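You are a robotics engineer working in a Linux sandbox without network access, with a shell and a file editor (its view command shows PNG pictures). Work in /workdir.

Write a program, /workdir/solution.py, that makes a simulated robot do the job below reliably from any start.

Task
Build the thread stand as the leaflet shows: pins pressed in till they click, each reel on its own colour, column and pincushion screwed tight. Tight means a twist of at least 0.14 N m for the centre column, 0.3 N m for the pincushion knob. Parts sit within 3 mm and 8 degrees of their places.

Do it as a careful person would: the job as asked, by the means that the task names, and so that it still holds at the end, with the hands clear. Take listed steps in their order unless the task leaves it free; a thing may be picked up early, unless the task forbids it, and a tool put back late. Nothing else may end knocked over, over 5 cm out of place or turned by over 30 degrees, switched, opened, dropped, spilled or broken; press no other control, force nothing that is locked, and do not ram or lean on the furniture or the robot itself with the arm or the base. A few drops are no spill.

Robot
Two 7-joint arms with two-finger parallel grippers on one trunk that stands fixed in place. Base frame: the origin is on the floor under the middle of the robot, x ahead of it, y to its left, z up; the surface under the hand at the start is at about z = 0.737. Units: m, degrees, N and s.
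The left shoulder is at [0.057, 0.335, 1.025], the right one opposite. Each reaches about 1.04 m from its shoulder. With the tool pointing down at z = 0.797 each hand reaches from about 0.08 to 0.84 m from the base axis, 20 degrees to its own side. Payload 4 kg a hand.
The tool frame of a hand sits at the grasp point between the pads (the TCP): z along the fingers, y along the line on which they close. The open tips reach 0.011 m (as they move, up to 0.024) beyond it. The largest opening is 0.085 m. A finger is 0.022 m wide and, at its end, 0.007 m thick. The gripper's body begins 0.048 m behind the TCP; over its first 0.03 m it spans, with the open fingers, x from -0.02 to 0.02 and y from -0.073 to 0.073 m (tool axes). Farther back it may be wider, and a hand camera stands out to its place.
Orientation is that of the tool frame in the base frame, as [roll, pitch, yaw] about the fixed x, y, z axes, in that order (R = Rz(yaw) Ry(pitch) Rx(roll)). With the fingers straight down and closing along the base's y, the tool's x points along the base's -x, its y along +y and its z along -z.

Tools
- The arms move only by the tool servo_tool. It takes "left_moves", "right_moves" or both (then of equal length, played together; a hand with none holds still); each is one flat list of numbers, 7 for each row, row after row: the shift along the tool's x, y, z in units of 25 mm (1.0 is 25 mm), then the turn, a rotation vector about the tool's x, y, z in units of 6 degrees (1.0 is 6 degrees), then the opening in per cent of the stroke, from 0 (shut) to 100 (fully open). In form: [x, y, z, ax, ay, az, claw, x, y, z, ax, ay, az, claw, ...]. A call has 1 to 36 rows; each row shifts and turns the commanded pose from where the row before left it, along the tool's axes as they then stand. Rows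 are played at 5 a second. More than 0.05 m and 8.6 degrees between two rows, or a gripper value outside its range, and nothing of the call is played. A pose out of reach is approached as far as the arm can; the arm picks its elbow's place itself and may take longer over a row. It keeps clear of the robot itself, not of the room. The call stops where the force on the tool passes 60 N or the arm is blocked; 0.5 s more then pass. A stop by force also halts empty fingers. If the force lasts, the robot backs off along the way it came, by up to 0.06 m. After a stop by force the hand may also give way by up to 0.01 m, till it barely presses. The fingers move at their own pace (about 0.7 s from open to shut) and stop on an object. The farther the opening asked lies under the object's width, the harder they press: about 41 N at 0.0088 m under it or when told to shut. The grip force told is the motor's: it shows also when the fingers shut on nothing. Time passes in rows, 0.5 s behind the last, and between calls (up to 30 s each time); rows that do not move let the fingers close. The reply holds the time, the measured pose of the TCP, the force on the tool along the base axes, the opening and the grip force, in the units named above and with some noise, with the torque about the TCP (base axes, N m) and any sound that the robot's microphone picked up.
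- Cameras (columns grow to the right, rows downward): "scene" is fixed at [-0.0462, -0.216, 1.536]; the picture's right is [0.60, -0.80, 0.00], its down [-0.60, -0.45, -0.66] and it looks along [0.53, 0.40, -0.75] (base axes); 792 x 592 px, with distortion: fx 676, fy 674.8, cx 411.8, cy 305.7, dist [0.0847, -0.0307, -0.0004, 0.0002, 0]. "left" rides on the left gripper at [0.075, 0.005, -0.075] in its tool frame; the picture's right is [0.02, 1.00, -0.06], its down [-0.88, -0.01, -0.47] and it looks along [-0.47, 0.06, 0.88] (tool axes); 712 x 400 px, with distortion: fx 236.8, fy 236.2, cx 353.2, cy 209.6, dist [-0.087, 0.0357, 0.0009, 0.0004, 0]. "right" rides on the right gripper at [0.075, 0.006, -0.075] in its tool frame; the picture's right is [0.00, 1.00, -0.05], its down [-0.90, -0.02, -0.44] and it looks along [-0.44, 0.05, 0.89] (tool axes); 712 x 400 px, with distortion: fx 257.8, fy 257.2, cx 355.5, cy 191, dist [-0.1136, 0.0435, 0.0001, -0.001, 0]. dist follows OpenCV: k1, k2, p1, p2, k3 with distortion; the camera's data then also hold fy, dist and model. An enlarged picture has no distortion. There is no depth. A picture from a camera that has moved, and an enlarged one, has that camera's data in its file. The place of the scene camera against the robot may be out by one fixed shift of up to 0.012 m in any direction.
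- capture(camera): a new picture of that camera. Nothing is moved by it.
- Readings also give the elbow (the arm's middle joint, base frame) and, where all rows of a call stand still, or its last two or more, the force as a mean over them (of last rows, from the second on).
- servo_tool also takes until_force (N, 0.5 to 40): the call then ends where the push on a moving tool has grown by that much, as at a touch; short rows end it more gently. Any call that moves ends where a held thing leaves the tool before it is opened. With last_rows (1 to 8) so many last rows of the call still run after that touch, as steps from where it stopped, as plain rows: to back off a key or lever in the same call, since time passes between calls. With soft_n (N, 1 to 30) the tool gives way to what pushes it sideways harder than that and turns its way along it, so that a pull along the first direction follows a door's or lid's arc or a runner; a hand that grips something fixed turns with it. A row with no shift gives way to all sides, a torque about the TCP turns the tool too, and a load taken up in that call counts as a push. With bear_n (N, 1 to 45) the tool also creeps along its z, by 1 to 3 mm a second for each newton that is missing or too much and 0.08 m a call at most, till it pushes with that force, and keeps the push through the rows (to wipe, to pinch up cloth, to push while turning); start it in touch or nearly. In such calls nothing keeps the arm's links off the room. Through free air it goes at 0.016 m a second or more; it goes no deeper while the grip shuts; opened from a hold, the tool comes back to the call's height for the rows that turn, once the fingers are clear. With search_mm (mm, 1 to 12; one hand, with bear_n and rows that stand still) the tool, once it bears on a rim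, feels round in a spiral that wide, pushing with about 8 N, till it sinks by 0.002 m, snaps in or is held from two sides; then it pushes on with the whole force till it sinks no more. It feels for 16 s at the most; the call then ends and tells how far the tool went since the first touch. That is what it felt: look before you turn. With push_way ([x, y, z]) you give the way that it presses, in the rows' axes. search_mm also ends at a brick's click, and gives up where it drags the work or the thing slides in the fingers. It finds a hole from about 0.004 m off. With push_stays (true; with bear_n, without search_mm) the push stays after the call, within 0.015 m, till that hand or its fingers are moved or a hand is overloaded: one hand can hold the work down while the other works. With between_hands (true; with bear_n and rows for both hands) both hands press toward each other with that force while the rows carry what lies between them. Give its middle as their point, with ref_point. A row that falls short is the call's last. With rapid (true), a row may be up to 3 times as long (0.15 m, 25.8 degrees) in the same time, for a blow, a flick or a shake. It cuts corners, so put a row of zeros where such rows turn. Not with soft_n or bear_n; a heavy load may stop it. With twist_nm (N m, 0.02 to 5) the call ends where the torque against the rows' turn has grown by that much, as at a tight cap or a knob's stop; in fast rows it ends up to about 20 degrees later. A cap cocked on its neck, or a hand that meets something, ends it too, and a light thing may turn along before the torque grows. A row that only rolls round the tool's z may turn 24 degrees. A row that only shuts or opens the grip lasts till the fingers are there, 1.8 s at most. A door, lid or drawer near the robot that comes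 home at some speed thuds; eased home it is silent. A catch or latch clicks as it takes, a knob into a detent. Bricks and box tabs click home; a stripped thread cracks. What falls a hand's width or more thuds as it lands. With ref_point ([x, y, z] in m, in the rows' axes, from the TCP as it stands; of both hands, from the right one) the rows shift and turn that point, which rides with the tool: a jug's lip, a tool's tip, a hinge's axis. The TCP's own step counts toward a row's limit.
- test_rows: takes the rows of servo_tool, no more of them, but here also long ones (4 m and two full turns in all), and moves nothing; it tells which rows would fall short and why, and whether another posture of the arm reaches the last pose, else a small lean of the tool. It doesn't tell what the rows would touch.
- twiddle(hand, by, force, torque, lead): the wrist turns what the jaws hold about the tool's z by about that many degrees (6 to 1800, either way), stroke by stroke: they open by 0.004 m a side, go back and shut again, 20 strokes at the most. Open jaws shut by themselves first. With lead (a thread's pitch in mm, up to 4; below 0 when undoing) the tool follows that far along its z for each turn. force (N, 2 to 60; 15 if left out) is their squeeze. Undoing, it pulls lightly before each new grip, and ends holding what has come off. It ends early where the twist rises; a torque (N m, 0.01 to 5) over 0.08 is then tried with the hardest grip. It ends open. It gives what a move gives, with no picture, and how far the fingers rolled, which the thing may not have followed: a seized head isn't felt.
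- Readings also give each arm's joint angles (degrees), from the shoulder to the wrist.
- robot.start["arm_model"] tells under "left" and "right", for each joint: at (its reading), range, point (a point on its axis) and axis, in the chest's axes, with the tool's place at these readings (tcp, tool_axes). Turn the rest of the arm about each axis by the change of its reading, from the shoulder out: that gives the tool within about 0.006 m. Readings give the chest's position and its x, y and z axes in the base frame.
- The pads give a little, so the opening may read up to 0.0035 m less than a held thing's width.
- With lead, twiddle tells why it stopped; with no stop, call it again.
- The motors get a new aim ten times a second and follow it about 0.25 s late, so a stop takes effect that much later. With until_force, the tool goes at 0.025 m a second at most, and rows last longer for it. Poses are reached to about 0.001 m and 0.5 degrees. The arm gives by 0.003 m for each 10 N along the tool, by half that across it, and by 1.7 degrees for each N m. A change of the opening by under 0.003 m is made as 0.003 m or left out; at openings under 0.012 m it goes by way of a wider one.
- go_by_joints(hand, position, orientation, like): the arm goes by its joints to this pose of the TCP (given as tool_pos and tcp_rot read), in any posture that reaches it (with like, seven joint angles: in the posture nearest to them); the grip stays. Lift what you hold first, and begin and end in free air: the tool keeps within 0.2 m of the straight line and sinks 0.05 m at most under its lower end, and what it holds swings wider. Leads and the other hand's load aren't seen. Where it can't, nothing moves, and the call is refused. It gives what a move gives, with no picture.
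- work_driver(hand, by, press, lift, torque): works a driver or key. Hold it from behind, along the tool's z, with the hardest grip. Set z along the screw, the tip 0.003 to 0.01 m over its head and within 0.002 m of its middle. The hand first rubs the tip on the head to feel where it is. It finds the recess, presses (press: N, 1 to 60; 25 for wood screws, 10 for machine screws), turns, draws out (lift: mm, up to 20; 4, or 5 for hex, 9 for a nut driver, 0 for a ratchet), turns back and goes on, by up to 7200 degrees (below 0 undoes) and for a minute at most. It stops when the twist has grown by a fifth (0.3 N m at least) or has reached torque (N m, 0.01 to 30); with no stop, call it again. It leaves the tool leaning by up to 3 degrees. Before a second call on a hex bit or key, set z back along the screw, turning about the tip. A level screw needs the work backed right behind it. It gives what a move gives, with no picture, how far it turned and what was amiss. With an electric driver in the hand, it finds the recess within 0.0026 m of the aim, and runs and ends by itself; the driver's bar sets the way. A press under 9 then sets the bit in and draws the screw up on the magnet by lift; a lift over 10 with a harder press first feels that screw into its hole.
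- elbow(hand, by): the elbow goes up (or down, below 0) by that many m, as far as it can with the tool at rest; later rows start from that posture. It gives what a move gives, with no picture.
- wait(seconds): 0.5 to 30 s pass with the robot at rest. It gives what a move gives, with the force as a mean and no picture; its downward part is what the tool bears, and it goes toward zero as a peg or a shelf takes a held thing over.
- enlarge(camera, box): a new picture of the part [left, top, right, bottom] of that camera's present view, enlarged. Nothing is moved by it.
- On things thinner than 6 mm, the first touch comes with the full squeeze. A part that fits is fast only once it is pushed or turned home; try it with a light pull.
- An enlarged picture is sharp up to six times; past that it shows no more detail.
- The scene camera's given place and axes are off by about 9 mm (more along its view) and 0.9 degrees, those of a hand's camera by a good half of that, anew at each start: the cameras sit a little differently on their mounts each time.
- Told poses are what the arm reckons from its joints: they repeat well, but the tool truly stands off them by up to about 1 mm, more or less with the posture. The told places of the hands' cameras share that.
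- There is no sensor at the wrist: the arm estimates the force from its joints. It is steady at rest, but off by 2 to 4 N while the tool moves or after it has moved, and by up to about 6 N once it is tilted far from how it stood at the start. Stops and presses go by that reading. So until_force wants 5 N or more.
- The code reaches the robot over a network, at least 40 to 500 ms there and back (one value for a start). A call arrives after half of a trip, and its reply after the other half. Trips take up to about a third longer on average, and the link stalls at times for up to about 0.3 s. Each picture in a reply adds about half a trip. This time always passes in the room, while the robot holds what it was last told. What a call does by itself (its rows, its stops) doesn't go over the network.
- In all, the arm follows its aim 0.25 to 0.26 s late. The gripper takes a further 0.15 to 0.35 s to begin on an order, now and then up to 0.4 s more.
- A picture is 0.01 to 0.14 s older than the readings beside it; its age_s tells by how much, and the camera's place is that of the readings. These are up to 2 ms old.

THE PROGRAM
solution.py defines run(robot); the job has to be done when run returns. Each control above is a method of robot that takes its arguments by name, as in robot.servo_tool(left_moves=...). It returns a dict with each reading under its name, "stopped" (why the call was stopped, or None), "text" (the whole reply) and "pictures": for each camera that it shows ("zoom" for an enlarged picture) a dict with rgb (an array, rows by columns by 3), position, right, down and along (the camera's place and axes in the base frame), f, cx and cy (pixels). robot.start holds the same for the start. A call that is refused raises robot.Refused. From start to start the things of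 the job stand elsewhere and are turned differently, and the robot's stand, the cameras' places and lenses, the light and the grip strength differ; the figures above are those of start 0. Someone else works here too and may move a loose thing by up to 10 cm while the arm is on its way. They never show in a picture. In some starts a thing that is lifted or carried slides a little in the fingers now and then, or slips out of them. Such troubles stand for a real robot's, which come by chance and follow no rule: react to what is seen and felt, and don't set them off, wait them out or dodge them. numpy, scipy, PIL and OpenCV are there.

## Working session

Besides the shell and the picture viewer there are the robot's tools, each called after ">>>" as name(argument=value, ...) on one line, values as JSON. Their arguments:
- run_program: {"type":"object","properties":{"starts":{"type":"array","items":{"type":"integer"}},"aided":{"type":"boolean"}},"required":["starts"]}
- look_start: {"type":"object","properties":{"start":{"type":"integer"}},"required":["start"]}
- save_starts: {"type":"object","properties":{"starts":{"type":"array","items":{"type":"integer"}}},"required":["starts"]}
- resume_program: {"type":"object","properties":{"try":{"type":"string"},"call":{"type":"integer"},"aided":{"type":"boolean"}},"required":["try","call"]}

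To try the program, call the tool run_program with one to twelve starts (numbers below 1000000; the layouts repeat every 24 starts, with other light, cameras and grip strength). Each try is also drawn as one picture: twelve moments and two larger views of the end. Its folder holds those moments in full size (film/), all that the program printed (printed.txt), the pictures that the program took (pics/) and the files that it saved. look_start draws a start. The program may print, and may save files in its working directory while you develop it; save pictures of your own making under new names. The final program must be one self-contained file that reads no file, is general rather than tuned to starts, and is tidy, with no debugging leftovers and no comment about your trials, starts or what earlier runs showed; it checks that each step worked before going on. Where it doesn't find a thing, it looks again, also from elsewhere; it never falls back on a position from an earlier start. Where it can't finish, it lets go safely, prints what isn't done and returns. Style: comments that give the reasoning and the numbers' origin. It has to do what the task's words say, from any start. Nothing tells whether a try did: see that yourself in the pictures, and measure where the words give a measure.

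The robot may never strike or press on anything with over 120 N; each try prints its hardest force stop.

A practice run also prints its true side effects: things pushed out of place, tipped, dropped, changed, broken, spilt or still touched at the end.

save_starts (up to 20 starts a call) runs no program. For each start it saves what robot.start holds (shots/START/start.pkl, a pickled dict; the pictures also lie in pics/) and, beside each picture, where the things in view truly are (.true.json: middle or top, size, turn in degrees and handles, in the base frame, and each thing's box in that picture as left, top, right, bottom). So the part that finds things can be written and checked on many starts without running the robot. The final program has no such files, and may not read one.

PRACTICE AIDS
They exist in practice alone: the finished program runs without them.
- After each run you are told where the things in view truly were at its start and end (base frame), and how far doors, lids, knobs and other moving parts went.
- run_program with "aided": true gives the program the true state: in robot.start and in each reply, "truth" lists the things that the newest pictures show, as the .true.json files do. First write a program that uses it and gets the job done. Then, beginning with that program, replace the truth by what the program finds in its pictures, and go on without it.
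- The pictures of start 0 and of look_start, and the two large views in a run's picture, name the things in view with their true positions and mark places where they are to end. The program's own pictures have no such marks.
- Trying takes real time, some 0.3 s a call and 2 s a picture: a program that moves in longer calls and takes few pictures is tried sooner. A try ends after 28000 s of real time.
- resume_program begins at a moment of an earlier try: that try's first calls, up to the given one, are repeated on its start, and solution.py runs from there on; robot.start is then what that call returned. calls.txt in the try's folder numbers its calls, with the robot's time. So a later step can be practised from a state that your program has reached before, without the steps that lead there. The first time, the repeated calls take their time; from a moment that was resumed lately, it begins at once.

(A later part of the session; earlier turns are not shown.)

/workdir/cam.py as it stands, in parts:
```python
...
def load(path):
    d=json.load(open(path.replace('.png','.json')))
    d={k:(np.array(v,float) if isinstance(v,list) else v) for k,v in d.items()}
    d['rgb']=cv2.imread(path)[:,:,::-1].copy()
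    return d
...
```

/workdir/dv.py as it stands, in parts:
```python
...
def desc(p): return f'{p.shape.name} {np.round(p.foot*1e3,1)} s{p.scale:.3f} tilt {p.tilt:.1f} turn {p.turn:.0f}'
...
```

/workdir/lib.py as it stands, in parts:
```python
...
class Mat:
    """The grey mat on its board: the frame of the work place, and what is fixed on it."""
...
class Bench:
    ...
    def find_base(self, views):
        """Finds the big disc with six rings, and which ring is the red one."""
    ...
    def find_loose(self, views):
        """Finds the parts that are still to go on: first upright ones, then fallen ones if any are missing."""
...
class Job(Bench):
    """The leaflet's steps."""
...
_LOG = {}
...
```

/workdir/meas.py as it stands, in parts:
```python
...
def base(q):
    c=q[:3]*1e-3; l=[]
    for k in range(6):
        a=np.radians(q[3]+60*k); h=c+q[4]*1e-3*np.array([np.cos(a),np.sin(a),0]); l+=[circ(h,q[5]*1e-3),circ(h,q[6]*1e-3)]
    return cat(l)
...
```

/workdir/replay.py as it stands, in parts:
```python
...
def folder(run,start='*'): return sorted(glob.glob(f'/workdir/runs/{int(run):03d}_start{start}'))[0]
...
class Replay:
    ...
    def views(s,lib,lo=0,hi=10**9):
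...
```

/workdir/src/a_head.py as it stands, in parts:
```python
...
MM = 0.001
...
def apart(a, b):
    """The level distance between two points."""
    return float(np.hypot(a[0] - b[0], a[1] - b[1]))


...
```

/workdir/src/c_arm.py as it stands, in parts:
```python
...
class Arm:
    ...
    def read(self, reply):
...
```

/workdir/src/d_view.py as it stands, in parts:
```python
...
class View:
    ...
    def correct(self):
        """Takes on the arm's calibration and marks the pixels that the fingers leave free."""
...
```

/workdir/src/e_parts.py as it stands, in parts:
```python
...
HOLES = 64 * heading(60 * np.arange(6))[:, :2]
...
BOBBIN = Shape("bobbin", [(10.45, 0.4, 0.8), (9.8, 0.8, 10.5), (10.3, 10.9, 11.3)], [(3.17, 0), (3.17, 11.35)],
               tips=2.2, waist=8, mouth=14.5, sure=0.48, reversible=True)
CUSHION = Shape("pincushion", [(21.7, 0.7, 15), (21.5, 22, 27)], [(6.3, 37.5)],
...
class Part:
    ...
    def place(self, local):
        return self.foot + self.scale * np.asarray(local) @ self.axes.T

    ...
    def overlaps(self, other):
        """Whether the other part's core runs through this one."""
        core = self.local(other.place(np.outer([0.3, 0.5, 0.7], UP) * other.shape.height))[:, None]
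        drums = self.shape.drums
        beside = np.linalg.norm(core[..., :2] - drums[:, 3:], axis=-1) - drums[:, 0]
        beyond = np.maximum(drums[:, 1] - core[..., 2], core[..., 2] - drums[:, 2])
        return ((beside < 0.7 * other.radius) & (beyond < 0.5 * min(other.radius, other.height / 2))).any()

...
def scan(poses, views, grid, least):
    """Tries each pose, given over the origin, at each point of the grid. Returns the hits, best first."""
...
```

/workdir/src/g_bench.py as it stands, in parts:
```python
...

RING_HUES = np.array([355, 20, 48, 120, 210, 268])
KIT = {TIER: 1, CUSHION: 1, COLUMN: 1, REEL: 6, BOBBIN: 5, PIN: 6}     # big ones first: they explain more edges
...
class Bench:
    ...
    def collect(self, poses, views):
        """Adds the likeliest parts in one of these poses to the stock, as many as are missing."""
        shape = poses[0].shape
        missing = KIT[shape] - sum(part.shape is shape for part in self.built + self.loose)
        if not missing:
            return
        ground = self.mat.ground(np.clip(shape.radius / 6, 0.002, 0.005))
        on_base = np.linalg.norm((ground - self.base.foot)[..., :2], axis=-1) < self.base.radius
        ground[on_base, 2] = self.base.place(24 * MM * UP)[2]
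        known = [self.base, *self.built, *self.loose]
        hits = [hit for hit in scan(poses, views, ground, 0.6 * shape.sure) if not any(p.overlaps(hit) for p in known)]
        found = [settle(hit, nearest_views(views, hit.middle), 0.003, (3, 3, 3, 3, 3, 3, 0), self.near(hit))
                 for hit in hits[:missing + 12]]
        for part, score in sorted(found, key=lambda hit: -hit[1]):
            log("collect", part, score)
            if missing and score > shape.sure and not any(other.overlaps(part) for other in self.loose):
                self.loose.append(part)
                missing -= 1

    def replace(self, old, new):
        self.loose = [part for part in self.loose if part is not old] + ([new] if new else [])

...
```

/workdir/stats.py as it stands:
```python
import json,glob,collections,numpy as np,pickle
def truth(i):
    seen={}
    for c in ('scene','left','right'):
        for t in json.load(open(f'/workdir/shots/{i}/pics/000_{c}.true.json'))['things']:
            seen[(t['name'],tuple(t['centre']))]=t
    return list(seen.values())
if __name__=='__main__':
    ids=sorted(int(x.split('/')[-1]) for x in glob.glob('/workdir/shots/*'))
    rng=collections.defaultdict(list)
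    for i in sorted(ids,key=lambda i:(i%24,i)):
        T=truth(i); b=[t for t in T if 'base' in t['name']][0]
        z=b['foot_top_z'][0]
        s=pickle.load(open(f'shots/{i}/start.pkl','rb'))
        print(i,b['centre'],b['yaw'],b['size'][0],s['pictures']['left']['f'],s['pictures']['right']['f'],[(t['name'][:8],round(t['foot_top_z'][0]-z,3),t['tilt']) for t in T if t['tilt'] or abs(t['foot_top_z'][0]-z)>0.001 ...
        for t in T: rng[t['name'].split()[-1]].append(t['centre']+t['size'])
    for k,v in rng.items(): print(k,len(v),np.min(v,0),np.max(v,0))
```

```bash
cd /workdir && cat src/h_job.py src/z_log.py dev_tail.py replay.py dv.py build.py
```

```text
# ---------------------------------------------------------------- the assembly

# `upright` is the hand's pitch at which the part, so gripped, stands upright.
Grip = namedtuple("Grip", "cost part arm position yaw pitch upright")
PLAY = 0.005    # between the open pads and the part, each side


def room(obstacles, position, yaw, pitch, gap):
    """How far the hand stays from the obstacles at that pose."""
    close = obstacles[np.linalg.norm(obstacles - position, axis=1) < (0.4 if pitch else 0.2)]
    return box_distance((close - position) @ tool_axes(yaw, pitch), [*finger_boxes(gap), *BODY_BOXES])


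def slanted_position(part, yaw, pitch, lowest):
    """The TCP for slanted pads that bear on the part's waist, their low corner at height `lowest`."""
    waist = part.place(part.shape.waist * UP)
    rise, slant, side = waist[2] - lowest, np.radians(abs(pitch)), -np.sign(pitch)
    # The level line through the waist crosses the 22 mm wide pad between these two marks.
    ends = rise * np.tan(slant), max(-rise / np.tan(slant), rise * np.tan(slant) - 0.022 / np.cos(slant))
    corner = at_height(waist - side * heading(yaw) * np.mean(ends), lowest)
    return corner - tool_axes(yaw, pitch) @ [side * 0.011, 0, tip_reach(part.width)]


def ways_to_grip(part):
    """Yields (part, position, yaw, pitch, upright pitch) for each way of taking the part."""
    along = part.place(part.shape.tips * UP) + tip_reach(part.width) * part.axis
    if part.tilt < 10:
        for yaw in range(0, 360, 10):
            yield part, along, yaw, 0, 0
            for pitch in (-15, 15):     # for places too near the shoulder or too far from it
                yield part, slanted_position(part, yaw, pitch, part.place(part.shape.tips * UP)[2]), yaw, pitch, pitch
    elif part.tilt < 50:
        yield part, along, bearing(part.axis), -part.tilt, 0
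        yield part, along, bearing(-part.axis), part.tilt, 0
    else:
        lowest = part.skin[:, 2].min() + min(1.5 * MM, part.radius / 6)
        for end in [part, part.reversed()][:1 + part.shape.reversible]:
            for pitch in (-35, -25, 50, 60):
                yaw = bearing(end.axis * -np.sign(pitch))
                yield end, slanted_position(end, yaw, pitch, lowest), yaw, pitch, pitch - np.sign(pitch) * end.tilt


class Job(Bench):
    """The leaflet's steps."""

    # ---- taking a part

    def best_grip(self, part, seat, keep=None):
        """The roomiest way to take the part; rather one that serves for fitting it, and rather `keep`."""
        obstacles = [self.obstacles(but=part), self.mat.surroundings()]
        if part.skin[:, 2].min() < self.mat.middle[2] - 0.004 and not 10 <= part.tilt < 50:
            ground = self.mat.ground(0.004).reshape(-1, 3)
            obstacles.append(ground[abs(self.mat.outside(ground)) < Mat.MARGIN] - MM * UP)
        obstacles = np.vstack(obstacles)
        fitters = [arm for arm in self.arms if self.can_fit(arm, seat)]
        grips = []
        for end, position, yaw, pitch, upright in ways_to_grip(part):
            arms = [arm for arm in self.arms if self.can_go(arm, position, yaw, pitch)]
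            free = room(obstacles, position, yaw, pitch, part.width + 2 * PLAY) if arms else 0
            for arm in arms if free > -MM else []:
                swing = abs(arm.unwound(yaw, position) - arm.unwound(seat_bearing(seat, self.base, arm), seat.foot))
                cost = (-min(free, 0.012) / MM + 7 * (upright != 0 or arm not in fitters) + swing / 200
                        + abs(pitch) / 20 + 6 * (upright < -20) + 2 * apart(position, arm.shoulder))
                if keep and arm is keep.arm and abs(wrap(yaw - keep.yaw)) < 8:
                    cost -= 2
                grips.append(Grip(cost, end, arm, position, yaw, pitch, upright))
        return min(grips, key=lambda grip: grip.cost, default=None)

    def can_fit(self, arm, seat):
        """Whether the arm reaches the seat, with some room to spare for looking."""
        away = bearing(seat.foot - arm.shoulder)
        return self.can_go(arm, seat.foot + 0.06 * UP + 0.03 * heading(away), away, 0)

    def inspect(self, part, grip):
        """Measures the part from three places over it. It may have been moved since it was last seen."""
        arm, axes, views = grip.arm, tool_axes(grip.yaw), []
        self.make_way(arm)
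        obstacles = self.obstacles()
        for back, aside, up in ((0.06, 0.03, 0.06), (0.03, -0.04, 0.05), (0, 0, 0.03)):
            position = grip.position + axes @ [-back, aside, -up]
            while room(obstacles, position, grip.yaw, grip.pitch, 0.06) < 0.017:
                position += 0.005 * UP
            self.travel(arm, position, grip.yaw, grip.pitch, 0.06)
            views.append(arm.look(part.middle, 0.018 + max(part.radius, 0.3 * part.height)))
        ticks = np.arange(-0.012, 0.0125, MM)
        shifts = np.array(list(itertools.product(ticks, ticks, [0])))
        others = self.near(part)
        rough = part.moved(shifts[support(part, views, shifts, others=others).argmax()])
        found, score = settle(rough, views, 0.0025, (3, 3, 3, 5, 5, 5, 0.3), others)
        log("inspect", found, score, found.foot - part.foot, [support(found, [v], blur=0.5 * MM, others=others)[0] for v in views])
        if min(score, 1.4 * support(found, views[-1:], others=others)[0]) < part.shape.sure:
            raise Lost(f"the {part.name} is not where it was")
        self.replace(part, found)
        return found

    def take(self, seat):
        """Picks up a part for the seat, so that it can be fitted. Returns the arm that has it."""
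        for _ in range(4):
            parts = [part for part in self.loose if part.shape is seat.shape and part.colour == seat.colour]
            if not parts:
                raise Lost(f"no {seat.name} is to be seen")
            choices = [(part, grip) for part in parts if (grip := self.best_grip(part, seat))]
            if choices:
                part, grip = min(choices, key=lambda choice: choice[1].cost)
                part = self.inspect(part, grip)
            if not choices or not (grip := self.best_grip(part, seat, keep=grip)):
                raise Lost(f"no hand can get at the {seat.name}")
            self.pick(part, grip)
            if grip.upright == 0 and self.can_fit(grip.arm, seat):
                return grip.arm
            self.set_aside(grip.arm)
        raise Failure(f"the {seat.name} could not be stood up within reach")

    def pick(self, part, grip):
        arm = grip.arm
        log("pick", arm.side, grip.cost, grip.yaw, grip.pitch)
        self.make_way(arm)
        over = at_height(grip.position, part.skin[:, 2].max() + 0.045)
        self.travel(arm, over, grip.yaw, grip.pitch, part.width + 2 * PLAY)
        arm.open_to(part.width + 2 * PLAY)
        if not arm.go(grip.position + 0.004 * UP, stride=0.005, until_force=8):
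            raise Lost(f"the fingers met something on their way to the {part.name}")
        arm.go(grip.position, stride=0.002, until_force=7)
        arm.open_to(0)
        log("  gap", arm.gap - part.width, (arm.position - grip.position), arm.stopped)
        if not -3.5 * MM < arm.gap - part.width < 2 * MM:
            arm.open_to(max(arm.gap, part.width) + 2 * PLAY)
            raise Lost(f"the fingers did not get the {part.name}")
        # The pads centre the part between them and turn it parallel to themselves.
        arm.hold(grip.part)
        waist = arm.load.place(part.shape.waist * UP)
        squared = Rotation.align_vectors([arm.load.axis * [1, 0, 1]], [arm.load.axis])[0].as_matrix()
        arm.load = arm.load.carried(waist, np.eye(3), waist * [1, 0, 1], squared)
        self.replace(part, None)
        self.measure_load(arm)
        arm.move(arm.aim + 0.025 * UP, stride=0.008)

    def measure_load(self, arm):
        """Measures how the part sits in the fingers; it may have slid or swung between the pads."""
        held = arm.held
        views = [arm.look(held.middle, 0.012 + max(held.radius, 0.3 * held.height))]
        # One picture tells depth poorly, so the part keeps its depth in the grip unless it has clearly moved.
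        found = fit(held, views, 0.0015, (1, 1, 0, 0.1, 0.1, 2, 0), frame=arm.axes)
        score = support(found, views, blur=0.5 * MM)[0]
        log("  load", (found.foot - held.foot) @ arm.axes, found.axis @ arm.axes, score)
        arm.hold(found)

    def carry_pose(self, arm, foot, yaw):
        """The TCP and the pitch at which the held part stands upright with its foot there."""
        pitch = np.degrees(np.arctan2(arm.load.axis[0], -arm.load.axis[2]))
        return foot - tool_axes(yaw, pitch) @ arm.load.foot, yaw, pitch

    def set_aside(self, arm):
        """Stands the held part upright on a free spot of the mat, for a better grip or for the other hand."""
        part = arm.held
        obstacles = np.vstack([self.obstacles(), self.mat.surroundings()])
        spots = self.mat.ground(0.03).reshape(-1, 3)
        takers = [other for other in self.arms if self.can_fit(other, self.base.moved(0.064 * heading(bearing(self.base.foot - other.shoulder))))]
        choices = []
        for spot in spots[self.mat.outside(spots) < -0.025 - part.radius]:
            clear = np.linalg.norm((obstacles - spot)[:, :2], axis=1).min() - part.radius
            if clear > 0.015 and any(self.can_go(other, spot + 0.02 * UP, 0, 0) for other in takers):
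                for yaw in range(0, 360, 30):
                    pose = self.carry_pose(arm, spot, yaw)
                    swing = abs(arm.unwound(yaw, spot) - arm.attitude()[0])
                    choices.append((apart(spot, part.foot) - 6 * min(clear, 0.05) + swing / 2000, pose))
        for _, (position, yaw, pitch) in sorted(choices, key=lambda choice: choice[0]):
            # A slanted finger may reach below a short part, which then has a few mm to fall.
            bulk = corners(np.array([*finger_boxes(part.width), *BODY_BOXES])) @ tool_axes(yaw, pitch)[2]
            position[2] = max(position[2] + 0.3 * MM, self.mat.middle[2] + 1.5 * MM - bulk.min())
            if self.can_go(arm, position, yaw, pitch) and room(obstacles, position, yaw, pitch, part.width + 0.02) > 0.012:
                log("aside", position, yaw, pitch)
                self.travel(arm, position + 0.02 * UP, yaw, pitch)
                arm.go(position, stride=0.002, until_force=6)
                self.loose.append(arm.held.moved((self.mat.middle[2] - arm.held.foot[2]) * UP))
                return self.let_go(arm)
        raise Failure(f"there is no room to stand the {part.name}")

    def let_go(self, arm):
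        """Opens a little, as there may be little room, and rises clear of the part."""
        part, arm.load = arm.held, None
        arm.open_to(max(part.width + 0.007, 0.014))     # below 12 mm the jaws go by way of a wider opening
        arm.move(at_height(arm.aim, part.skin[:, 2].max() + 0.05), stride=0.015)

    # ---- fitting it

    def seat(self, shape, k):
        """The k-th part of that shape as it is to sit in the finished stand."""
        if shape is BOBBIN:
            tier = self.fitted(TIER)
            return Part(shape, tier.place(np.r_[PEGS[k], 8] * MM), self.base.scale)
        height = {COLUMN: 24, PIN: 24 - 12, REEL: 24, TIER: 24 + 85, CUSHION: 24 + 85 + 28}[shape]
        foot = self.base.place(np.r_[HOLES[k] if shape in (PIN, REEL) else (0, 0), height] * MM)
        return Part(shape, foot, self.base.scale, self.base.axes, COLOURS[k] if shape is REEL else None)

    def fitted(self, shape):
        return next(part for part in self.built if part.shape is shape)

    def sight_stand(self, arm, shape):
        """Measures, from where the hand is now, the base or the tier that bears the seats of that shape."""
        bearer = self.fitted(TIER) if shape in (BOBBIN, CUSHION) else self.base
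        view = arm.look(bearer.middle, bearer.radius)
        others = [*self.near(bearer), *([arm.held] if arm.load else [])]
        ticks = np.arange(-0.015, 0.0155, MM)
        shifts = np.array(list(itertools.product(ticks, ticks, [0])))
        rough = bearer.moved(shifts[support(bearer, [view], shifts, others=others).argmax()])
        found, score = settle(rough, [view], 0.002, (3, 3, 0.1, 0, 0, 3, 0), others)
        log("  sight", found.foot - bearer.foot, wrap(found.turn - bearer.turn), score)
        if score < bearer.shape.sure:
            raise Lost(f"the {bearer.name} is not where it was")
        if bearer is self.base:
            self.shift_stand(found)
        else:
            self.built = [part.carried(bearer.foot, bearer.axes, found.foot, found.axes)
                          if part.shape in (TIER, BOBBIN) else part for part in self.built]
        return view

    def seat_yaw(self, arm, seat):
        """The yaw with the most room at the seat. The tier must also have a peg in line with the red ring."""
        now, period = arm.attitude()[0], seat.shape.period
        yaws = now + seat.turn - arm.held.turn + np.arange(0, 360, period) if period else np.arange(0, 360, 5)
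        obstacles = np.vstack([self.obstacles(), self.mat.surroundings()])
        obstacles = obstacles[(obstacles[:, 2] > seat.foot[2] + 0.003)
                              & (np.linalg.norm((obstacles - seat.foot)[:, :2], axis=1) > 0.006)]

        def cost(yaw):
            pose = self.carry_pose(arm, seat.foot, yaw)
            return (100 * (not self.can_go(arm, *pose)) - min(room(obstacles, *pose, seat.width + 0.008), 0.01) / MM
                    + abs(wrap(yaw - seat_bearing(seat, self.base, arm))) / 30)

        return min(yaws, key=cost)

    def offer(self, arm, shape, k):
        """Brings the held part over its seat and lowers it. Returns how far short of home it stopped."""
        seat = self.seat(shape, k)
        yaw, mouth = self.seat_yaw(arm, seat), shape.mouth * seat.scale * UP
        # From a little behind and above, the camera sees the seat past the held part.
        self.travel(arm, *self.carry_pose(arm, seat.foot + mouth + 0.03 * UP - 0.8 * seat.radius * heading(yaw), yaw))
        self.measure_load(arm)
        view = self.sight_stand(arm, shape)
        seat = self.seat(shape, k)
        if shape is TIER:
            yaw += wrap(seat.turn - arm.held.turn, TIER.period)
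        if shape in (TIER, CUSHION):    # the stud's top is far over the base, so it is measured itself
            column = self.fitted(COLUMN)
            guess = column.moved(at_height(self.fitted(TIER).foot - column.foot, 0)) if shape is CUSHION else column
            found = fit(guess, [view], 0.0015, (1, 1, 0, 0, 0, 0, 0), [*self.near(column), arm.held])
            log("  stud", found.foot - guess.foot)
            seat = seat.moved(at_height(found.foot - seat.foot, 0))
        # The arm ignores steps under 1 mm, so its landing error is worked off on the way down.
        for over in (0.012, 0.006, 0.0025):
            arm.move(*self.carry_pose(arm, seat.foot + mouth + over * UP, yaw), stride=0.012)
        log("  over", arm.held.foot - seat.foot - mouth)
        arm.go(*self.carry_pose(arm, seat.foot + 0.5 * MM * UP, yaw), stride=0.002, until_force=6)
        log("  down", arm.held.foot - seat.foot, arm.force, arm.stopped[:40], arm.heard)
        return seat

    def feel_in(self, arm, force):
        """From the rim that the part bears on, feels round for the way in."""
        arm.play([(arm.aim, arm.aim_axes)] * 3, bear_n=force, search_mm=3)
        arm.follow(1.0)
        log("  feel", arm.held.foot, arm.force, arm.stopped, arm.heard)

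    def slip_on(self, arm, seat):
        """Reels, tier and bobbins go over their pins by their own weight."""
        if arm.held.foot[2] - seat.foot[2] > 0.003:
            self.feel_in(arm, 8)
            arm.go(at_height(arm.aim, arm.position[2] + seat.foot[2] - arm.held.foot[2] + 0.003), stride=0.002, until_force=6)
            log("  down", arm.held.foot - seat.foot, arm.force, arm.stopped[:40], arm.heard)
        if arm.held.foot[2] - seat.foot[2] > 0.006:
            raise Failure(f"the {seat.name} does not go on")
        self.let_go(arm)

    def press_in(self, arm, seat):
        """Presses a pin down till it clicks."""
        arm.go(arm.aim - (arm.held.foot[2] - seat.foot[2] + 0.012) * UP, stride=0.001, until_force=30)
        log("  press", arm.held.foot - seat.foot, arm.force, arm.stopped[:40], arm.heard)
        clicked = "snap" in arm.heard or "click" in arm.heard
        arm.go(arm.aim + abs(arm.force[2]) * Arm.GIVE * UP)
        if not clicked:
            raise Failure("the pin did not click")
        self.let_go(arm)

    def screw_on(self, arm, seat):
        """Runs the part down its thread and tightens it."""
        if arm.held.foot[2] - seat.foot[2] > seat.shape.mouth * seat.scale - 0.0005:
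            self.feel_in(arm, 8)
        arm.load = None
        for _ in range(4):
            reply = arm.robot.twiddle(hand=arm.side, by=1800, force=20, torque=0.5, lead=1.25)
            arm.read(reply)
            arm.follow(1.0)
            log("  twiddle", arm.position - seat.foot, arm.gap, arm.torque, [l for l in reply["text"].split("\n") if not l.startswith(("left_", "right_", "chest"))])
            if arm.stopped:
                break
        arm.hold(seat)
        self.let_go(arm)

    def is_seated(self, arm, shape, k):
        """Looks whether the part sits in its place."""
        seat = self.seat(shape, k)
        view = self.sight_stand(arm, shape)
        seat = self.seat(shape, k)
        others = self.near(seat)
        found = fit(seat, [view], 0.002, (0.1, 0.1, 2, 0, 0, 3, 0), others)
        score = support(found, [view], blur=0.5 * MM, others=others)[0]
        log("  seated", found.foot - seat.foot, wrap(found.turn - seat.turn), score)
        return True

    def fit_part(self, shape, k):
        arm = self.take(self.seat(shape, k))
        seat = self.offer(arm, shape, k)
        {PIN: self.press_in, COLUMN: self.screw_on, CUSHION: self.screw_on}.get(shape, self.slip_on)(arm, seat)
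        self.is_seated(arm, shape, k)
        self.built.append(self.seat(shape, k))


def seat_bearing(seat, base, arm):
    """Where the camera side should point at a seat: away from the column, else along the arm."""
    return bearing(seat.foot - (base.foot if apart(seat.foot, base.foot) > 0.01 else arm.shoulder))


# The leaflet's order.
STEPS = [(COLUMN, 0), *[(PIN, k) for k in range(6)], *[(REEL, k) for k in range(6)],
         (TIER, 0), *[(BOBBIN, k) for k in range(5)], (CUSHION, 0)]


def run(robot):
    job = Job(robot)
    job.first_look()
    for shape, k in STEPS:
        for _ in range(3):
            try:
                log("STEP", shape.name, k)
                job.fit_part(shape, k)
                break
            except Lost as trouble:
                log("LOST", trouble)
                if any(arm.load for arm in job.arms):
                    raise
                job.take_stock()
    for arm in job.arms:
        job.park(arm)


_LOG = {}


def log(*items):
    def show(x):
        if isinstance(x, Part):
            return f"{x.name} {show(x.foot)} s{x.scale:.3f} tilt{x.tilt:.1f}"
        if isinstance(x, np.ndarray) and x.shape == (3,) and abs(x).max() < 1.5:
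            return "(" + " ".join(f"{v * 1e3:.1f}" for v in x) + ")"
            return "[" + " ".join(show(v) for v in x) + "]"
        return f"{x:.3g}" if isinstance(x, (float, np.floating)) else str(x)
    line = " ".join(show(x) for x in items)
    if "robot" in _LOG:
        line = f"{_LOG['robot'].n} " + line
    print(line, file=_LOG.get("file"), flush=True)


# ======== development only ========
import pickle as _pk, time as _time, traceback as _tb


class _Rec:
    def __init__(s, robot):
        s._r = robot; s.start = robot.start; s.Refused = robot.Refused; s.n = 0
        s._f = open('rec.pkl', 'wb'); _pk.dump(('start', {}, robot.start), s._f)

    def __getattr__(s, name):
        def call(**k):
            try:
                r = getattr(s._r, name)(**k)
            except s.Refused as e:
                _pk.dump((name, k, str(e)), s._f); s._f.flush(); raise
            s.n += 1
            c = dict(r); c['pictures'] = {n: {a: b for a, b in p.items() if a != 'rgb'} for n, p in (r.get('pictures') or {}).items()}
            _pk.dump((name, k, c), s._f); s._f.flush()
            return r
        return call


_run = run


def run(robot):
    t = _time.time(); c = _time.process_time()
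    try:
        _LOG.update(robot=_Rec(robot), file=open('log.txt', 'w'))
        _run(_LOG['robot'])
    except Exception:
        print(_tb.format_exc()[-900:])
    print('real %.0f cpu %.0f' % (_time.time() - t, _time.process_time() - c))
import pickle,glob,cv2,numpy as np
np.set_printoptions(precision=4,suppress=True,linewidth=170)
def folder(run,start='*'): return sorted(glob.glob(f'/workdir/runs/{int(run):03d}_start{start}'))[0]
def records(d):
    out=[]
    with open(d+'/rec.pkl','rb') as f:
        while True:
            try: out.append(pickle.load(f))
            except Exception: return out
class Diverged(BaseException): pass
class Replay:
    class Refused(Exception): pass
    def __init__(s,d):
        s.d=d; s.R=records(d); s.start=s.R[0][2]; s.n=0
        fs=sorted(glob.glob(d+'/pics/*.png'),key=lambda f:int(f.split('/')[-1].split('_')[0]))
        idx=[i for i,r in enumerate(s.R) if i and isinstance(r[2],dict) and r[2]['pictures']]
        s.files=dict(zip(idx,fs[len(fs)-len(idx):]))
    def reply(s,i):
        r=dict(s.R[i][2])
        r['pictures']={n:dict(p,rgb=cv2.imread(s.files[i])[:,:,::-1].copy()) for n,p in r['pictures'].items()}
        return r
    def __getattr__(s,name):
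        def call(**k):
            s.n+=1
            if s.n>=len(s.R) or s.R[s.n][0]!=name: raise Diverged(f'call {s.n}: {name} vs {s.R[s.n][0] if s.n<len(s.R) else None}')
            if isinstance(s.R[s.n][2],str): raise s.Refused(s.R[s.n][2])
            return s.reply(s.n)
        return call
    def views(s,lib,lo=0,hi=10**9):
        arms={h:lib.Arm(s,h) for h in ('left','right')}; out=[]
        for i,(name,k,r) in enumerate(s.R[:hi]):
            if isinstance(r,str): continue
            if 'left_tool_pos' in r:
                for a in arms.values(): a.read(r)
            if name=='enlarge' and i>=lo:
                v=lib.View(arms[k['camera']],s.reply(i)['pictures']['zoom']); v.n=i; v.truth=r.get('truth'); out.append(v)
        return arms,out
import lib,numpy as np,cv2,pickle,time,types
from lib import *
from replay import *
from mont import mont
def draw(v,parts,others=(),crop=None,size=400,col=(0,255,255)):
    if not isinstance(parts,(list,tuple)): parts=[parts]
    im=v.rgb.copy(); im[v.free==0]=im[v.free==0]*0.8+np.array([30,0,0]); k=1; o=np.zeros(2)
    if crop:
        c=v.project(parts[0].middle); h=crop/v.pixel_size(parts[0].middle); k=size/2/h; o=c-h
        im=cv2.warpAffine(im,np.array([[k,0,-o[0]*k],[0,k,-o[1]*k]]),(size,size),flags=cv2.INTER_CUBIC)
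    for p in parts:
        for u in (v.project(p.outline(v.eye,others)[0])-o)*k:
            if abs(u).max()<5000: cv2.circle(im,tuple(np.round(u*16).astype(int)),14,col,-1,cv2.LINE_AA,4)
    return im
def label(im,t): cv2.putText(im,str(t),(4,18),0,0.6,(255,255,0),2); return im
def oldviews(path):
    X=pickle.load(open('/workdir/cal0.pkl','rb')); out=[]
    for p in pickle.load(open(path,'rb')):
        if p['hand']=='scene': continue
        a=types.SimpleNamespace(position=p['pose'][0],axes=p['pose'][1],gap=0.085,mount_error=X[p['hand']][:6])
        v=View(a,p); v.tag=p['tag']; out.append(v)
    return out
def desc(p): return f'{p.shape.name} {np.round(p.foot*1e3,1)} s{p.scale:.3f} tilt {p.tilt:.1f} turn {p.turn:.0f}'
import os
if os.path.exists('/workdir/v/m.png'): os.remove('/workdir/v/m.png')
import sys,glob
src=''.join(open(f).read() for f in sorted(glob.glob('/workdir/src/*.py'))).rstrip()+'\n'
open('/workdir/lib.py','w').write(src)
if len(sys.argv)>1:
    if sys.argv[1]!='final':
        if sys.argv[1]!='dev': src+='\n\n'+open(sys.argv[1]).read()
        src+=open('/workdir/dev_tail.py').read()
    open('/workdir/solution.py','w').write(src)
```

```bash
cd /workdir; cat t6.py; cat t7.py | head -40; cat mont.py
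```

```text
from dv import *
import sys,io
from stats import truth
cal=pickle.load(open('cal15.pkl','rb'))
for st in map(int,sys.argv[1:]):
    R=Replay(folder(15,st)); arms,V=R.views(lib); lib._LOG['file']=f=io.StringIO()
    for h,a in arms.items(): a.mount_error=cal[st,h]
    for v in V: v.correct()
    J=Job(R); J.mat=Mat(V[:4],.747); V=V[4:]; t=time.time()
    J.find_base(V); J.mat=Mat(V,J.base.foot[2]); J.find_loose(V)
    T=truth(st); b=[x for x in T if 'base' in x['name']][0]
    print('START',st,'%.0fs'%(time.time()-t),len(J.loose),'red err %.0f'%wrap(J.base.turn-b['yaw']+90),J.hues.round(),J.mat.half)
    for x in T:
        if 'base' in x['name']: continue
        p=min(J.loose,key=lambda p:np.linalg.norm(p.middle-x['centre'])); e=np.linalg.norm(p.middle-x['centre'])
        if e>0.003 or (p.colour or '') not in x['name'] or p.tilt>7: print('   ',x['name'],x['tilt'],p.name,'%.1fmm tilt %.0f'%(e*1e3,p.tilt))
    sc={}
    for l in f.getvalue().split('\n')[:-1]: sc.setdefault(l.split()[1],[]).append(int(100*float(l.split()[-1])))
    print('   ',sc)
from dv import *
import sys
cal=pickle.load(open('cal15.pkl','rb')); ims=[]
for st,z,s in ((1,.7422,.991),(9,.758,.963),(15,.7396,.958)):
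    R=Replay(folder(15,st)); arms,V=R.views(lib)
    for h,a in arms.items(): a.mount_error=cal[st,h]
    for v in V: v.correct()
    mat=Mat(V,z); print(mat.half)
    hits=scan([Part(PIN,[0,0,z-d],s) for d in (0,.009)],V[4:],mat.middle,(.34,.58),0.002,0.25)
    for h in hits[:22]: print(((h.foot-mat.middle)@mat.axes).round(3),support(h,nearest_views(V[4:],h.middle),blur=.0008).round(2),len(nearest_views(V[4:],h.middle)),end='; ')
    g=table_grid(z,0.0015); P=[v.plan(g) for v in V[4:]]
    m=np.ma.median(np.ma.array([p for p,k in P],mask=[np.dstack([k==0]*3) for p,k in P]),0).filled(0).astype(np.uint8)
    ij=lambda p:tuple(np.round((p-g[0,0])[1::-1]/0.0015).astype(int))
    for p in mat.covered: cv2.circle(m,ij(p),0,(255,0,255))
    cv2.polylines(m,[np.array([ij(mat.point(*(mat.half*c))) for c in ((1,1),(1,-1),(-1,-1),(-1,1))])],True,(0,255,0))
    for h in hits[:22]: cv2.circle(m,ij(h.foot),5,(0,255,255))
    ims.append(m[::-1,::-1][60:,100:-100])
mont(ims,'v/m.png',2)
import sys,cv2,numpy as np,pickle,os
def mont(ims,out='/workdir/v/m.png',cols=2,w=None):
    if w: ims=[cv2.resize(i,(w,int(round(w*i.shape[0]/i.shape[1]))),interpolation=cv2.INTER_AREA) for i in ims]
    H=max(i.shape[0] for i in ims);W=max(i.shape[1] for i in ims)
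    ims=[np.pad(i,((0,H-i.shape[0]),(0,W-i.shape[1]),(0,0))) for i in ims]
    while len(ims)%cols: ims.append(ims[0]*0)
    cv2.imwrite(out,np.vstack([np.hstack(ims[k:k+cols]) for k in range(0,len(ims),cols)])[:,:,::-1])
if __name__=='__main__':
    import glob
    if os.path.exists('v/m.png'): os.remove('v/m.png')
    d=glob.glob(f'runs/{int(sys.argv[1]):03d}_start*')[0]
    fs=sorted(f for f in glob.glob(f'{d}/pics/*.png') if '/000_' not in f)
    ims=[]
    for n in eval('np.r_['+sys.argv[2]+']'):
        i=cv2.imread(fs[n])[:,:,::-1].copy(); cv2.putText(i,str(n),(5,25),0,0.9,(255,255,0),2); ims.append(i)
    mont(ims,'v/m.png',int(sys.argv[3]) if len(sys.argv)>3 else 2,int(sys.argv[4]) if len(sys.argv)>4 else None)
```

View /workdir/start0/pics/000_scene.png

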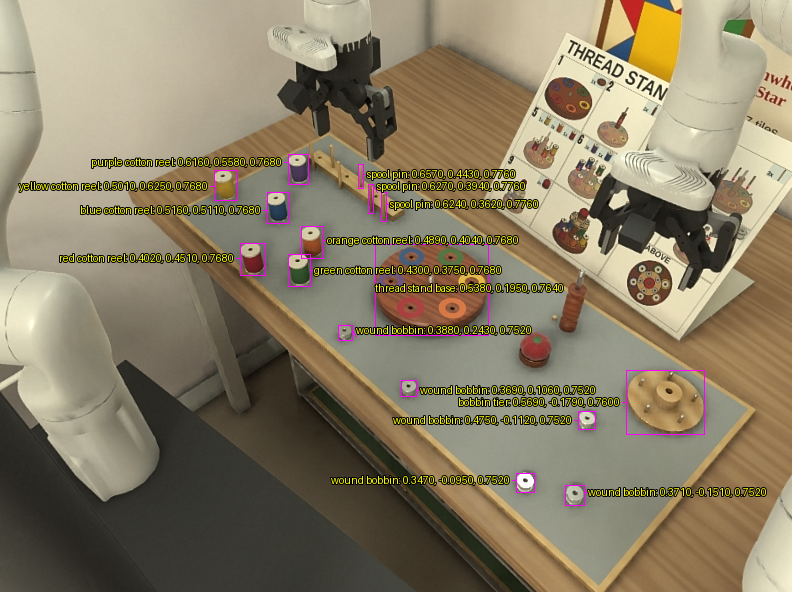

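```bash
cd /workdir && python3 build.py dev && cat > t8.py <<'E'
from dv import *
import sys,io
cal=pickle.load(open('cal15.pkl','rb')); ims=[]
for st in map(int,sys.argv[1:]):
    R=Replay(folder(15,st)); arms,V=R.views(lib); lib._LOG['file']=f=io.StringIO()
    for h,a in arms.items(): a.mount_error=cal[st,h]
    for v in V: v.correct()
    J=Job(R); J.mat=Mat(V[:4],.747); V=V[4:]; t=time.time()
    J.find_base(V); J.mat=Mat(V,J.base.foot[2]); J.find_loose(V)
    print(desc(J.base))
    print('\n'.join(l for l in f.getvalue().split('\n') if 'bobbin' in l)[:1200])
E
OMP_NUM_THREADS=1 python3 t8.py 15 > /tmp/a.txt & OMP_NUM_THREADS=1 python3 t8.py 20 > /tmp/b.txt; wait; cat /tmp/a.txt /tmp/b.txt
```

```text
base [531.2 171.7 739.6] s0.958 tilt 0.0 turn 178
collect bobbin (472.6 -235.6 739.8) s0.958 tilt6.1 0.749
collect bobbin (325.8 119.5 738.9) s0.958 tilt1.4 0.716
collect bobbin (502.2 225.5 751.7) s0.958 tilt2.1 0.636
collect bobbin (347.0 285.9 740.1) s0.958 tilt1.4 0.633
collect bobbin (561.5 116.4 758.7) s0.958 tilt16.2 0.56
collect bobbin (499.8 118.0 758.4) s0.958 tilt12.8 0.489
collect bobbin (563.0 223.7 759.9) s0.958 tilt6.4 0.437
collect bobbin (593.0 168.8 759.2) s0.958 tilt14.0 0.361
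collect bobbin (470.3 173.8 759.6) s0.958 tilt7.4 0.331
collect bobbin (295.6 72.2 734.4) s0.958 tilt14.3 0.322
base [444.6 102.2 739.5] s0.987 tilt 0.0 turn 177
collect bobbin (476.2 -84.6 738.9) s0.987 tilt1.1 0.817
collect bobbin (473.9 46.2 752.0) s0.987 tilt1.3 0.811
collect bobbin (271.4 111.4 739.8) s0.987 tilt3.8 0.651
collect bobbin (245.8 3.1 730.7) s0.987 tilt3.8 0.63
collect bobbin (391.6 -391.3 729.9) s0.987 tilt2.4 0.629
collect bobbin (271.2 -189.6 739.4) s0.987 tilt2.4 0.615
collect bobbin (410.5 48.8 760.3) s0.987 tilt5.0 0.517
collect bobbin (415.4 157.7 759.9) s0.987 tilt13.7 0.447
collect bobbin (477.9 155.3 760.3) s0.987 tilt12.8 0.435
collect bobbin (507.1 98.3 759.9) s0.987 tilt16.0 0.421
collect bobbin (381.7 105.6 760.7) s0.987 tilt8.5 0.331
```

```bash
cd /workdir && python3 - <<'E'
import re
p='src/g_bench.py'; s=open(p).read()
s=s.replace("""        hits = [hit for hit in scan(poses, views, ground, 0.6 * shape.sure) if not any(p.overlaps(hit) for p in known)]
""","""        rings = self.base.place(np.c_[HOLES, np.zeros(6)] * MM)     # a ring looks much like a bobbin from above
        hits = [hit for hit in scan(poses, views, ground, 0.6 * shape.sure)
                if not any(part.overlaps(hit) for part in known) and min(apart(hit.middle, at) for at in rings) > 0.008]
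""")
s=s.replace("[355, 20, 48, 120, 210, 268]","[5, 25, 46, 120, 225, 276]")
open(p,'w').write(s)
p='src/e_parts.py'; s=open(p).read()
s=s.replace("mouth=14.5, sure=0.48","mouth=14.5, sure=0.42")
open(p,'w').write(s)
E
python3 build.py dev
```

```text
(no output)
```

>>> run_program(starts=[0,1,3,9], aided=true)

```text
start 0: the program ran to its end; ended at 415 s after 181 calls; force stops 0; side effects: stand pin1 is still touched; picture: runs/016_start0/film.png
truly, at the start (base frame, m): thread stand base middle [0.538, 0.195, 0.764], turned -83.0 degrees; red cotton reel middle [0.402, 0.451, 0.768], turned 144.0 degrees; orange cotton reel middle [0.489, 0.404, 0.768], turned 115.0 degrees; yellow cotton reel middle [0.501, 0.625, 0.768], turned 83.0 degrees; green cotton reel middle [0.43, 0.375, 0.768], turned 128.0 degrees; blue cotton reel middle [0.516, 0.511, 0.768], turned -165.0 degrees; purple cotton reel middle [0.616, 0.558, 0.768], turned -11.0 degrees; wound bobbin middle [0.388, 0.243, 0.752], turned 49.0 degrees; wound bobbin middle [0.371, -0.151, 0.752], turned 22.0 degrees; wound bobbin middle [0.369, 0.106, 0.752], turned -87.0 degrees; wound bobbin middle [0.475, -0.112, 0.752], turned 75.0 degrees; wound bobbin middle [0.347, -0.095, 0.752], turned -36.0 degrees; bobbin tier middle [0.569, -0.179, 0.76], turned 107.0 degrees; spool pin middle [0.624, 0.362, 0.776], turned 114.0 degrees; spool pin middle [0.627, 0.394, 0.776], turned -19.0 degrees; spool pin middle [0.657, 0.443, 0.776], turned 81.0 degrees
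truly, at the end (base frame, m): thread stand base middle [0.538, 0.195, 0.764], turned -83.0 degrees; red cotton reel middle [0.402, 0.451, 0.768], turned 144.0 degrees; orange cotton reel middle [0.489, 0.404, 0.768], turned 115.0 degrees; yellow cotton reel middle [0.501, 0.625, 0.768], turned 83.0 degrees; green cotton reel middle [0.43, 0.375, 0.768], turned 128.0 degrees; blue cotton reel middle [0.516, 0.511, 0.768], turned -165.0 degrees; purple cotton reel middle [0.616, 0.558, 0.768], turned -11.0 degrees; wound bobbin middle [0.388, 0.243, 0.752], turned 49.0 degrees; wound bobbin middle [0.371, -0.151, 0.752], turned 22.0 degrees; wound bobbin middle [0.369, 0.106, 0.752], turned -87.0 degrees; wound bobbin middle [0.475, -0.112, 0.752], turned 75.0 degrees; wound bobbin middle [0.347, -0.095, 0.752], turned -36.0 degrees; bobbin tier middle [0.569, -0.179, 0.76], turned 107.0 degrees; spool pin middle [0.514, 0.137, 0.788], turned 108.0 degrees; spool pin middle [0.577, 0.144, 0.799], turned 18.0 degrees; spool pin middle [0.476, 0.187, 0.788], turned 54.0 degrees
Traceback (most recent call last):
  File "solution.py", line 1252, in run
    _run(_LOG['robot'])
    ~~~~^^^^^^^^^^^^^^^
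  File "solution.py", line 1194, in run
    job.fit_part(shape, k)
    ~~~~~~~~~~~~^^^^^^^^^^
  File "solution.py", line 1172, in fit_part
    {PIN: self.press_in, COLUMN: self.screw_on, CUSHION: self.screw_on}.get(shape, self.slip_on)(arm, seat)
    ~~~~~~~~~~~~~~~~~~~~~~~~~~~~~~~~~~~~~~~~~~~~~~~~~~~~~~~~~~~~~~~~~~~~~~~~~~~~~~~~~~~~~~~~~~~~^^^^^^^^^^^
  File "solution.py", line 1140, in press_in
    raise Failure("the pin did not click")
<run_path>.Failure: the pin did not click

real 740 cpu 49

start 1: the program ran to its end; ended at 470 s after 219 calls; force stops 0; side effects: stand pin0 is still touched; picture: runs/016_start1/film.png
truly, at the start (base frame, m): thread stand base middle [0.362, 0.042, 0.76], turned -76.0 degrees; red cotton reel middle [0.303, 0.317, 0.764], turned -111.0 degrees; orange cotton reel middle [0.294, 0.21, 0.764], turned 121.0 degrees; yellow cotton reel middle [0.271, 0.412, 0.764], turned -162.0 degrees; green cotton reel middle [0.445, 0.273, 0.764], turned 102.0 degrees; purple cotton reel middle [0.36, 0.161, 0.764], turned 160.0 degrees; wound bobbin middle [0.296, -0.302, 0.748], turned 180.0 degrees; wound bobbin middle [0.264, -0.041, 0.748], turned 5.0 degrees; wound bobbin middle [0.347, -0.308, 0.748], turned 129.0 degrees; wound bobbin middle [0.271, -0.247, 0.748], turned 127.0 degrees; wound bobbin middle [0.426, -0.299, 0.748], turned -172.0 degrees; bobbin tier middle [0.462, -0.214, 0.756], turned 39.0 degrees; spool pin middle [0.532, 0.251, 0.773], turned -79.0 degrees; spool pin middle [0.514, 0.29, 0.773], turned 38.0 degrees; spool pin middle [0.535, 0.331, 0.773], turned -92.0 degrees; spool pin middle [0.536, 0.37, 0.773], turned 37.0 degrees
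truly, at the end (base frame, m): thread stand base middle [0.364, 0.041, 0.76], turned -84.0 degrees; red cotton reel middle [0.303, 0.316, 0.764], turned -111.0 degrees; orange cotton reel middle [0.295, 0.21, 0.764], turned 121.0 degrees; green cotton reel middle [0.445, 0.272, 0.764], turned 102.0 degrees; blue cotton reel middle [0.372, 0.514, 0.764], turned -137.0 degrees; purple cotton reel middle [0.36, 0.161, 0.764], turned 160.0 degrees; wound bobbin middle [0.296, -0.302, 0.748], turned 180.0 degrees; wound bobbin middle [0.265, -0.042, 0.748], turned 5.0 degrees; wound bobbin middle [0.347, -0.308, 0.748], turned 129.0 degrees; wound bobbin middle [0.272, -0.248, 0.748], turned 127.0 degrees; wound bobbin middle [0.427, -0.299, 0.748], turned -172.0 degrees; bobbin tier middle [0.462, -0.214, 0.756], turned 39.0 degrees; spool pin middle [0.427, 0.047, 0.796], turned -83.0 degrees; spool pin middle [0.338, -0.017, 0.785], turned 33.0 degrees; spool pin middle [0.535, 0.331, 0.773], turned -92.0 degrees; spool pin middle [0.536, 0.37, 0.773], turned 37.0 degrees
Traceback (most recent call last):
  File "solution.py", line 1252, in run
    _run(_LOG['robot'])
    ~~~~^^^^^^^^^^^^^^^
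  File "solution.py", line 1194, in run
    job.fit_part(shape, k)
    ~~~~~~~~~~~~^^^^^^^^^^
  File "solution.py", line 1172, in fit_part
    {PIN: self.press_in, COLUMN: self.screw_on, CUSHION: self.screw_on}.get(shape, self.slip_on)(arm, seat)
    ~~~~~~~~~~~~~~~~~~~~~~~~~~~~~~~~~~~~~~~~~~~~~~~~~~~~~~~~~~~~~~~~~~~~~~~~~~~~~~~~~~~~~~~~~~~~^^^^^^^^^^^
  File "solution.py", line 1140, in press_in
    raise Failure("the pin did not click")
<run_path>.Failure: the pin did not click

real 951 cpu 55

start 3: the program ran to its end; ended at 1561 s after 780 calls; force stops 0; side effects: none; picture: runs/016_start3/film.png
truly, at the start (base frame, m): thread stand base middle [0.462, 0.291, 0.758], turned -80.0 degrees; red cotton reel middle [0.48, 0.448, 0.762], turned -153.0 degrees; orange cotton reel middle [0.341, 0.58, 0.762], turned -140.0 degrees; yellow cotton reel middle [0.341, 0.65, 0.762], turned 10.0 degrees; green cotton reel middle [0.305, 0.675, 0.762], turned -137.0 degrees; blue cotton reel middle [0.379, 0.415, 0.762], turned -61.0 degrees; purple cotton reel middle [0.265, 0.48, 0.762], turned -49.0 degrees; wound bobbin middle [0.407, 0.005, 0.746], turned 171.0 degrees; wound bobbin middle [0.391, 0.109, 0.746], turned -56.0 degrees; wound bobbin middle [0.27, 0.24, 0.746], turned 70.0 degrees; wound bobbin middle [0.299, 0.381, 0.746], turned 18.0 degrees; wound bobbin middle [0.353, -0.061, 0.746], turned 166.0 degrees; bobbin tier middle [0.543, -0.069, 0.754], turned 162.0 degrees; spool pin middle [0.518, 0.474, 0.77], turned 93.0 degrees; spool pin middle [0.494, 0.52, 0.77], turned 6.0 degrees; spool pin middle [0.51, 0.552, 0.77], turned -158.0 degrees
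truly, at the end (base frame, m): thread stand base middle [0.462, 0.292, 0.758], turned -91.0 degrees; red cotton reel middle [0.4, 0.294, 0.785], turned 179.0 degrees; orange cotton reel middle [0.43, 0.239, 0.785], turned -144.0 degrees; yellow cotton reel middle [0.492, 0.238, 0.785], turned 2.0 degrees; green cotton reel middle [0.524, 0.291, 0.785], turned -141.0 degrees; blue cotton reel middle [0.495, 0.346, 0.785], turned -59.0 degrees; purple cotton reel middle [0.433, 0.347, 0.785], turned -53.0 degrees; wound bobbin middle [0.453, 0.259, 0.86], turned -168.0 degrees; wound bobbin middle [0.427, 0.292, 0.86], turned -46.0 degrees; wound bobbin middle [0.492, 0.314, 0.86], turned 81.0 degrees; wound bobbin middle [0.451, 0.326, 0.86], turned 18.0 degrees; wound bobbin middle [0.492, 0.272, 0.86], turned 180.0 degrees; bobbin tier middle [0.463, 0.293, 0.86], turned 127.0 degrees; spool pin middle [0.4, 0.294, 0.782], turned 59.0 degrees; spool pin middle [0.43, 0.239, 0.782], turned 4.0 degrees; spool pin middle [0.492, 0.238, 0.782], turned -160.0 degrees
real 2987 cpu 93

start 9: the program ran to its end; ended at 353 s after 123 calls; force stops 0; side effects: stand pin3 is still touched; picture: runs/016_start9/film.png
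truly, at the start (base frame, m): thread stand base middle [0.391, 0.025, 0.775], turned 164.0 degrees; red cotton reel middle [0.307, 0.422, 0.779], turned 87.0 degrees; orange cotton reel middle [0.448, 0.243, 0.779], turned -156.0 degrees; yellow cotton reel middle [0.294, 0.268, 0.779], turned 149.0 degrees; green cotton reel middle [0.439, 0.4, 0.779], turned -161.0 degrees; blue cotton reel middle [0.408, 0.207, 0.779], turned 14.0 degrees; purple cotton reel middle [0.289, 0.16, 0.779], turned 151.0 degrees; wound bobbin middle [0.287, -0.325, 0.763], turned -179.0 degrees; wound bobbin middle [0.228, -0.02, 0.754], turned 31.0 degrees; wound bobbin middle [0.328, -0.403, 0.763], turned 44.0 degrees; wound bobbin middle [0.25, -0.184, 0.763], turned 149.0 degrees; wound bobbin middle [0.394, -0.124, 0.763], turned 120.0 degrees; bobbin tier middle [0.497, -0.251, 0.771], turned -64.0 degrees; spool pin middle [0.509, 0.214, 0.787], turned 63.0 degrees; spool pin middle [0.528, 0.233, 0.787], turned -135.0 degrees; spool pin middle [0.53, 0.271, 0.787], turned -93.0 degrees
truly, at the end (base frame, m): thread stand base middle [0.391, 0.025, 0.775], turned 164.0 degrees; red cotton reel middle [0.307, 0.422, 0.779], turned 87.0 degrees; orange cotton reel middle [0.449, 0.243, 0.779], turned -156.0 degrees; yellow cotton reel middle [0.294, 0.268, 0.779], turned 149.0 degrees; green cotton reel middle [0.439, 0.4, 0.779], turned -161.0 degrees; blue cotton reel middle [0.408, 0.207, 0.779], turned 14.0 degrees; purple cotton reel middle [0.289, 0.16, 0.779], turned 151.0 degrees; wound bobbin middle [0.287, -0.325, 0.763], turned -179.0 degrees; wound bobbin middle [0.228, -0.02, 0.754], turned 31.0 degrees; wound bobbin middle [0.328, -0.403, 0.763], turned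 44.0 degrees; wound bobbin middle [0.25, -0.184, 0.763], turned 149.0 degrees; wound bobbin middle [0.394, -0.124, 0.763], turned 120.0 degrees; bobbin tier middle [0.497, -0.251, 0.771], turned -64.0 degrees; spool pin middle [0.509, 0.214, 0.787], turned 63.0 degrees; spool pin middle [0.528, 0.233, 0.787], turned -135.0 degrees; spool pin middle [0.53, 0.271, 0.787], turned -93.0 degrees
Traceback (most recent call last):
  File "solution.py", line 1252, in run
    _run(_LOG['robot'])
    ~~~~^^^^^^^^^^^^^^^
  File "solution.py", line 1194, in run
    job.fit_part(shape, k)
    ~~~~~~~~~~~~^^^^^^^^^^
  File "solution.py", line 1172, in fit_part
    {PIN: self.press_in, COLUMN: self.screw_on, CUSHION: self.screw_on}.get(shape, self.slip_on)(arm, seat)
    ~~~~~~~~~~~~~~~~~~~~~~~~~~~~~~~~~~~~~~~~~~~~~~~~~~~~~~~~~~~~~~~~~~~~~~~~~~~~~~~~~~~~~~~~~~~~^^^^^^^^^^^
  File "solution.py", line 1140, in press_in
    raise Failure("the pin did not click")
<run_path>.Failure: the pin did not click

real 595 cpu 44
```

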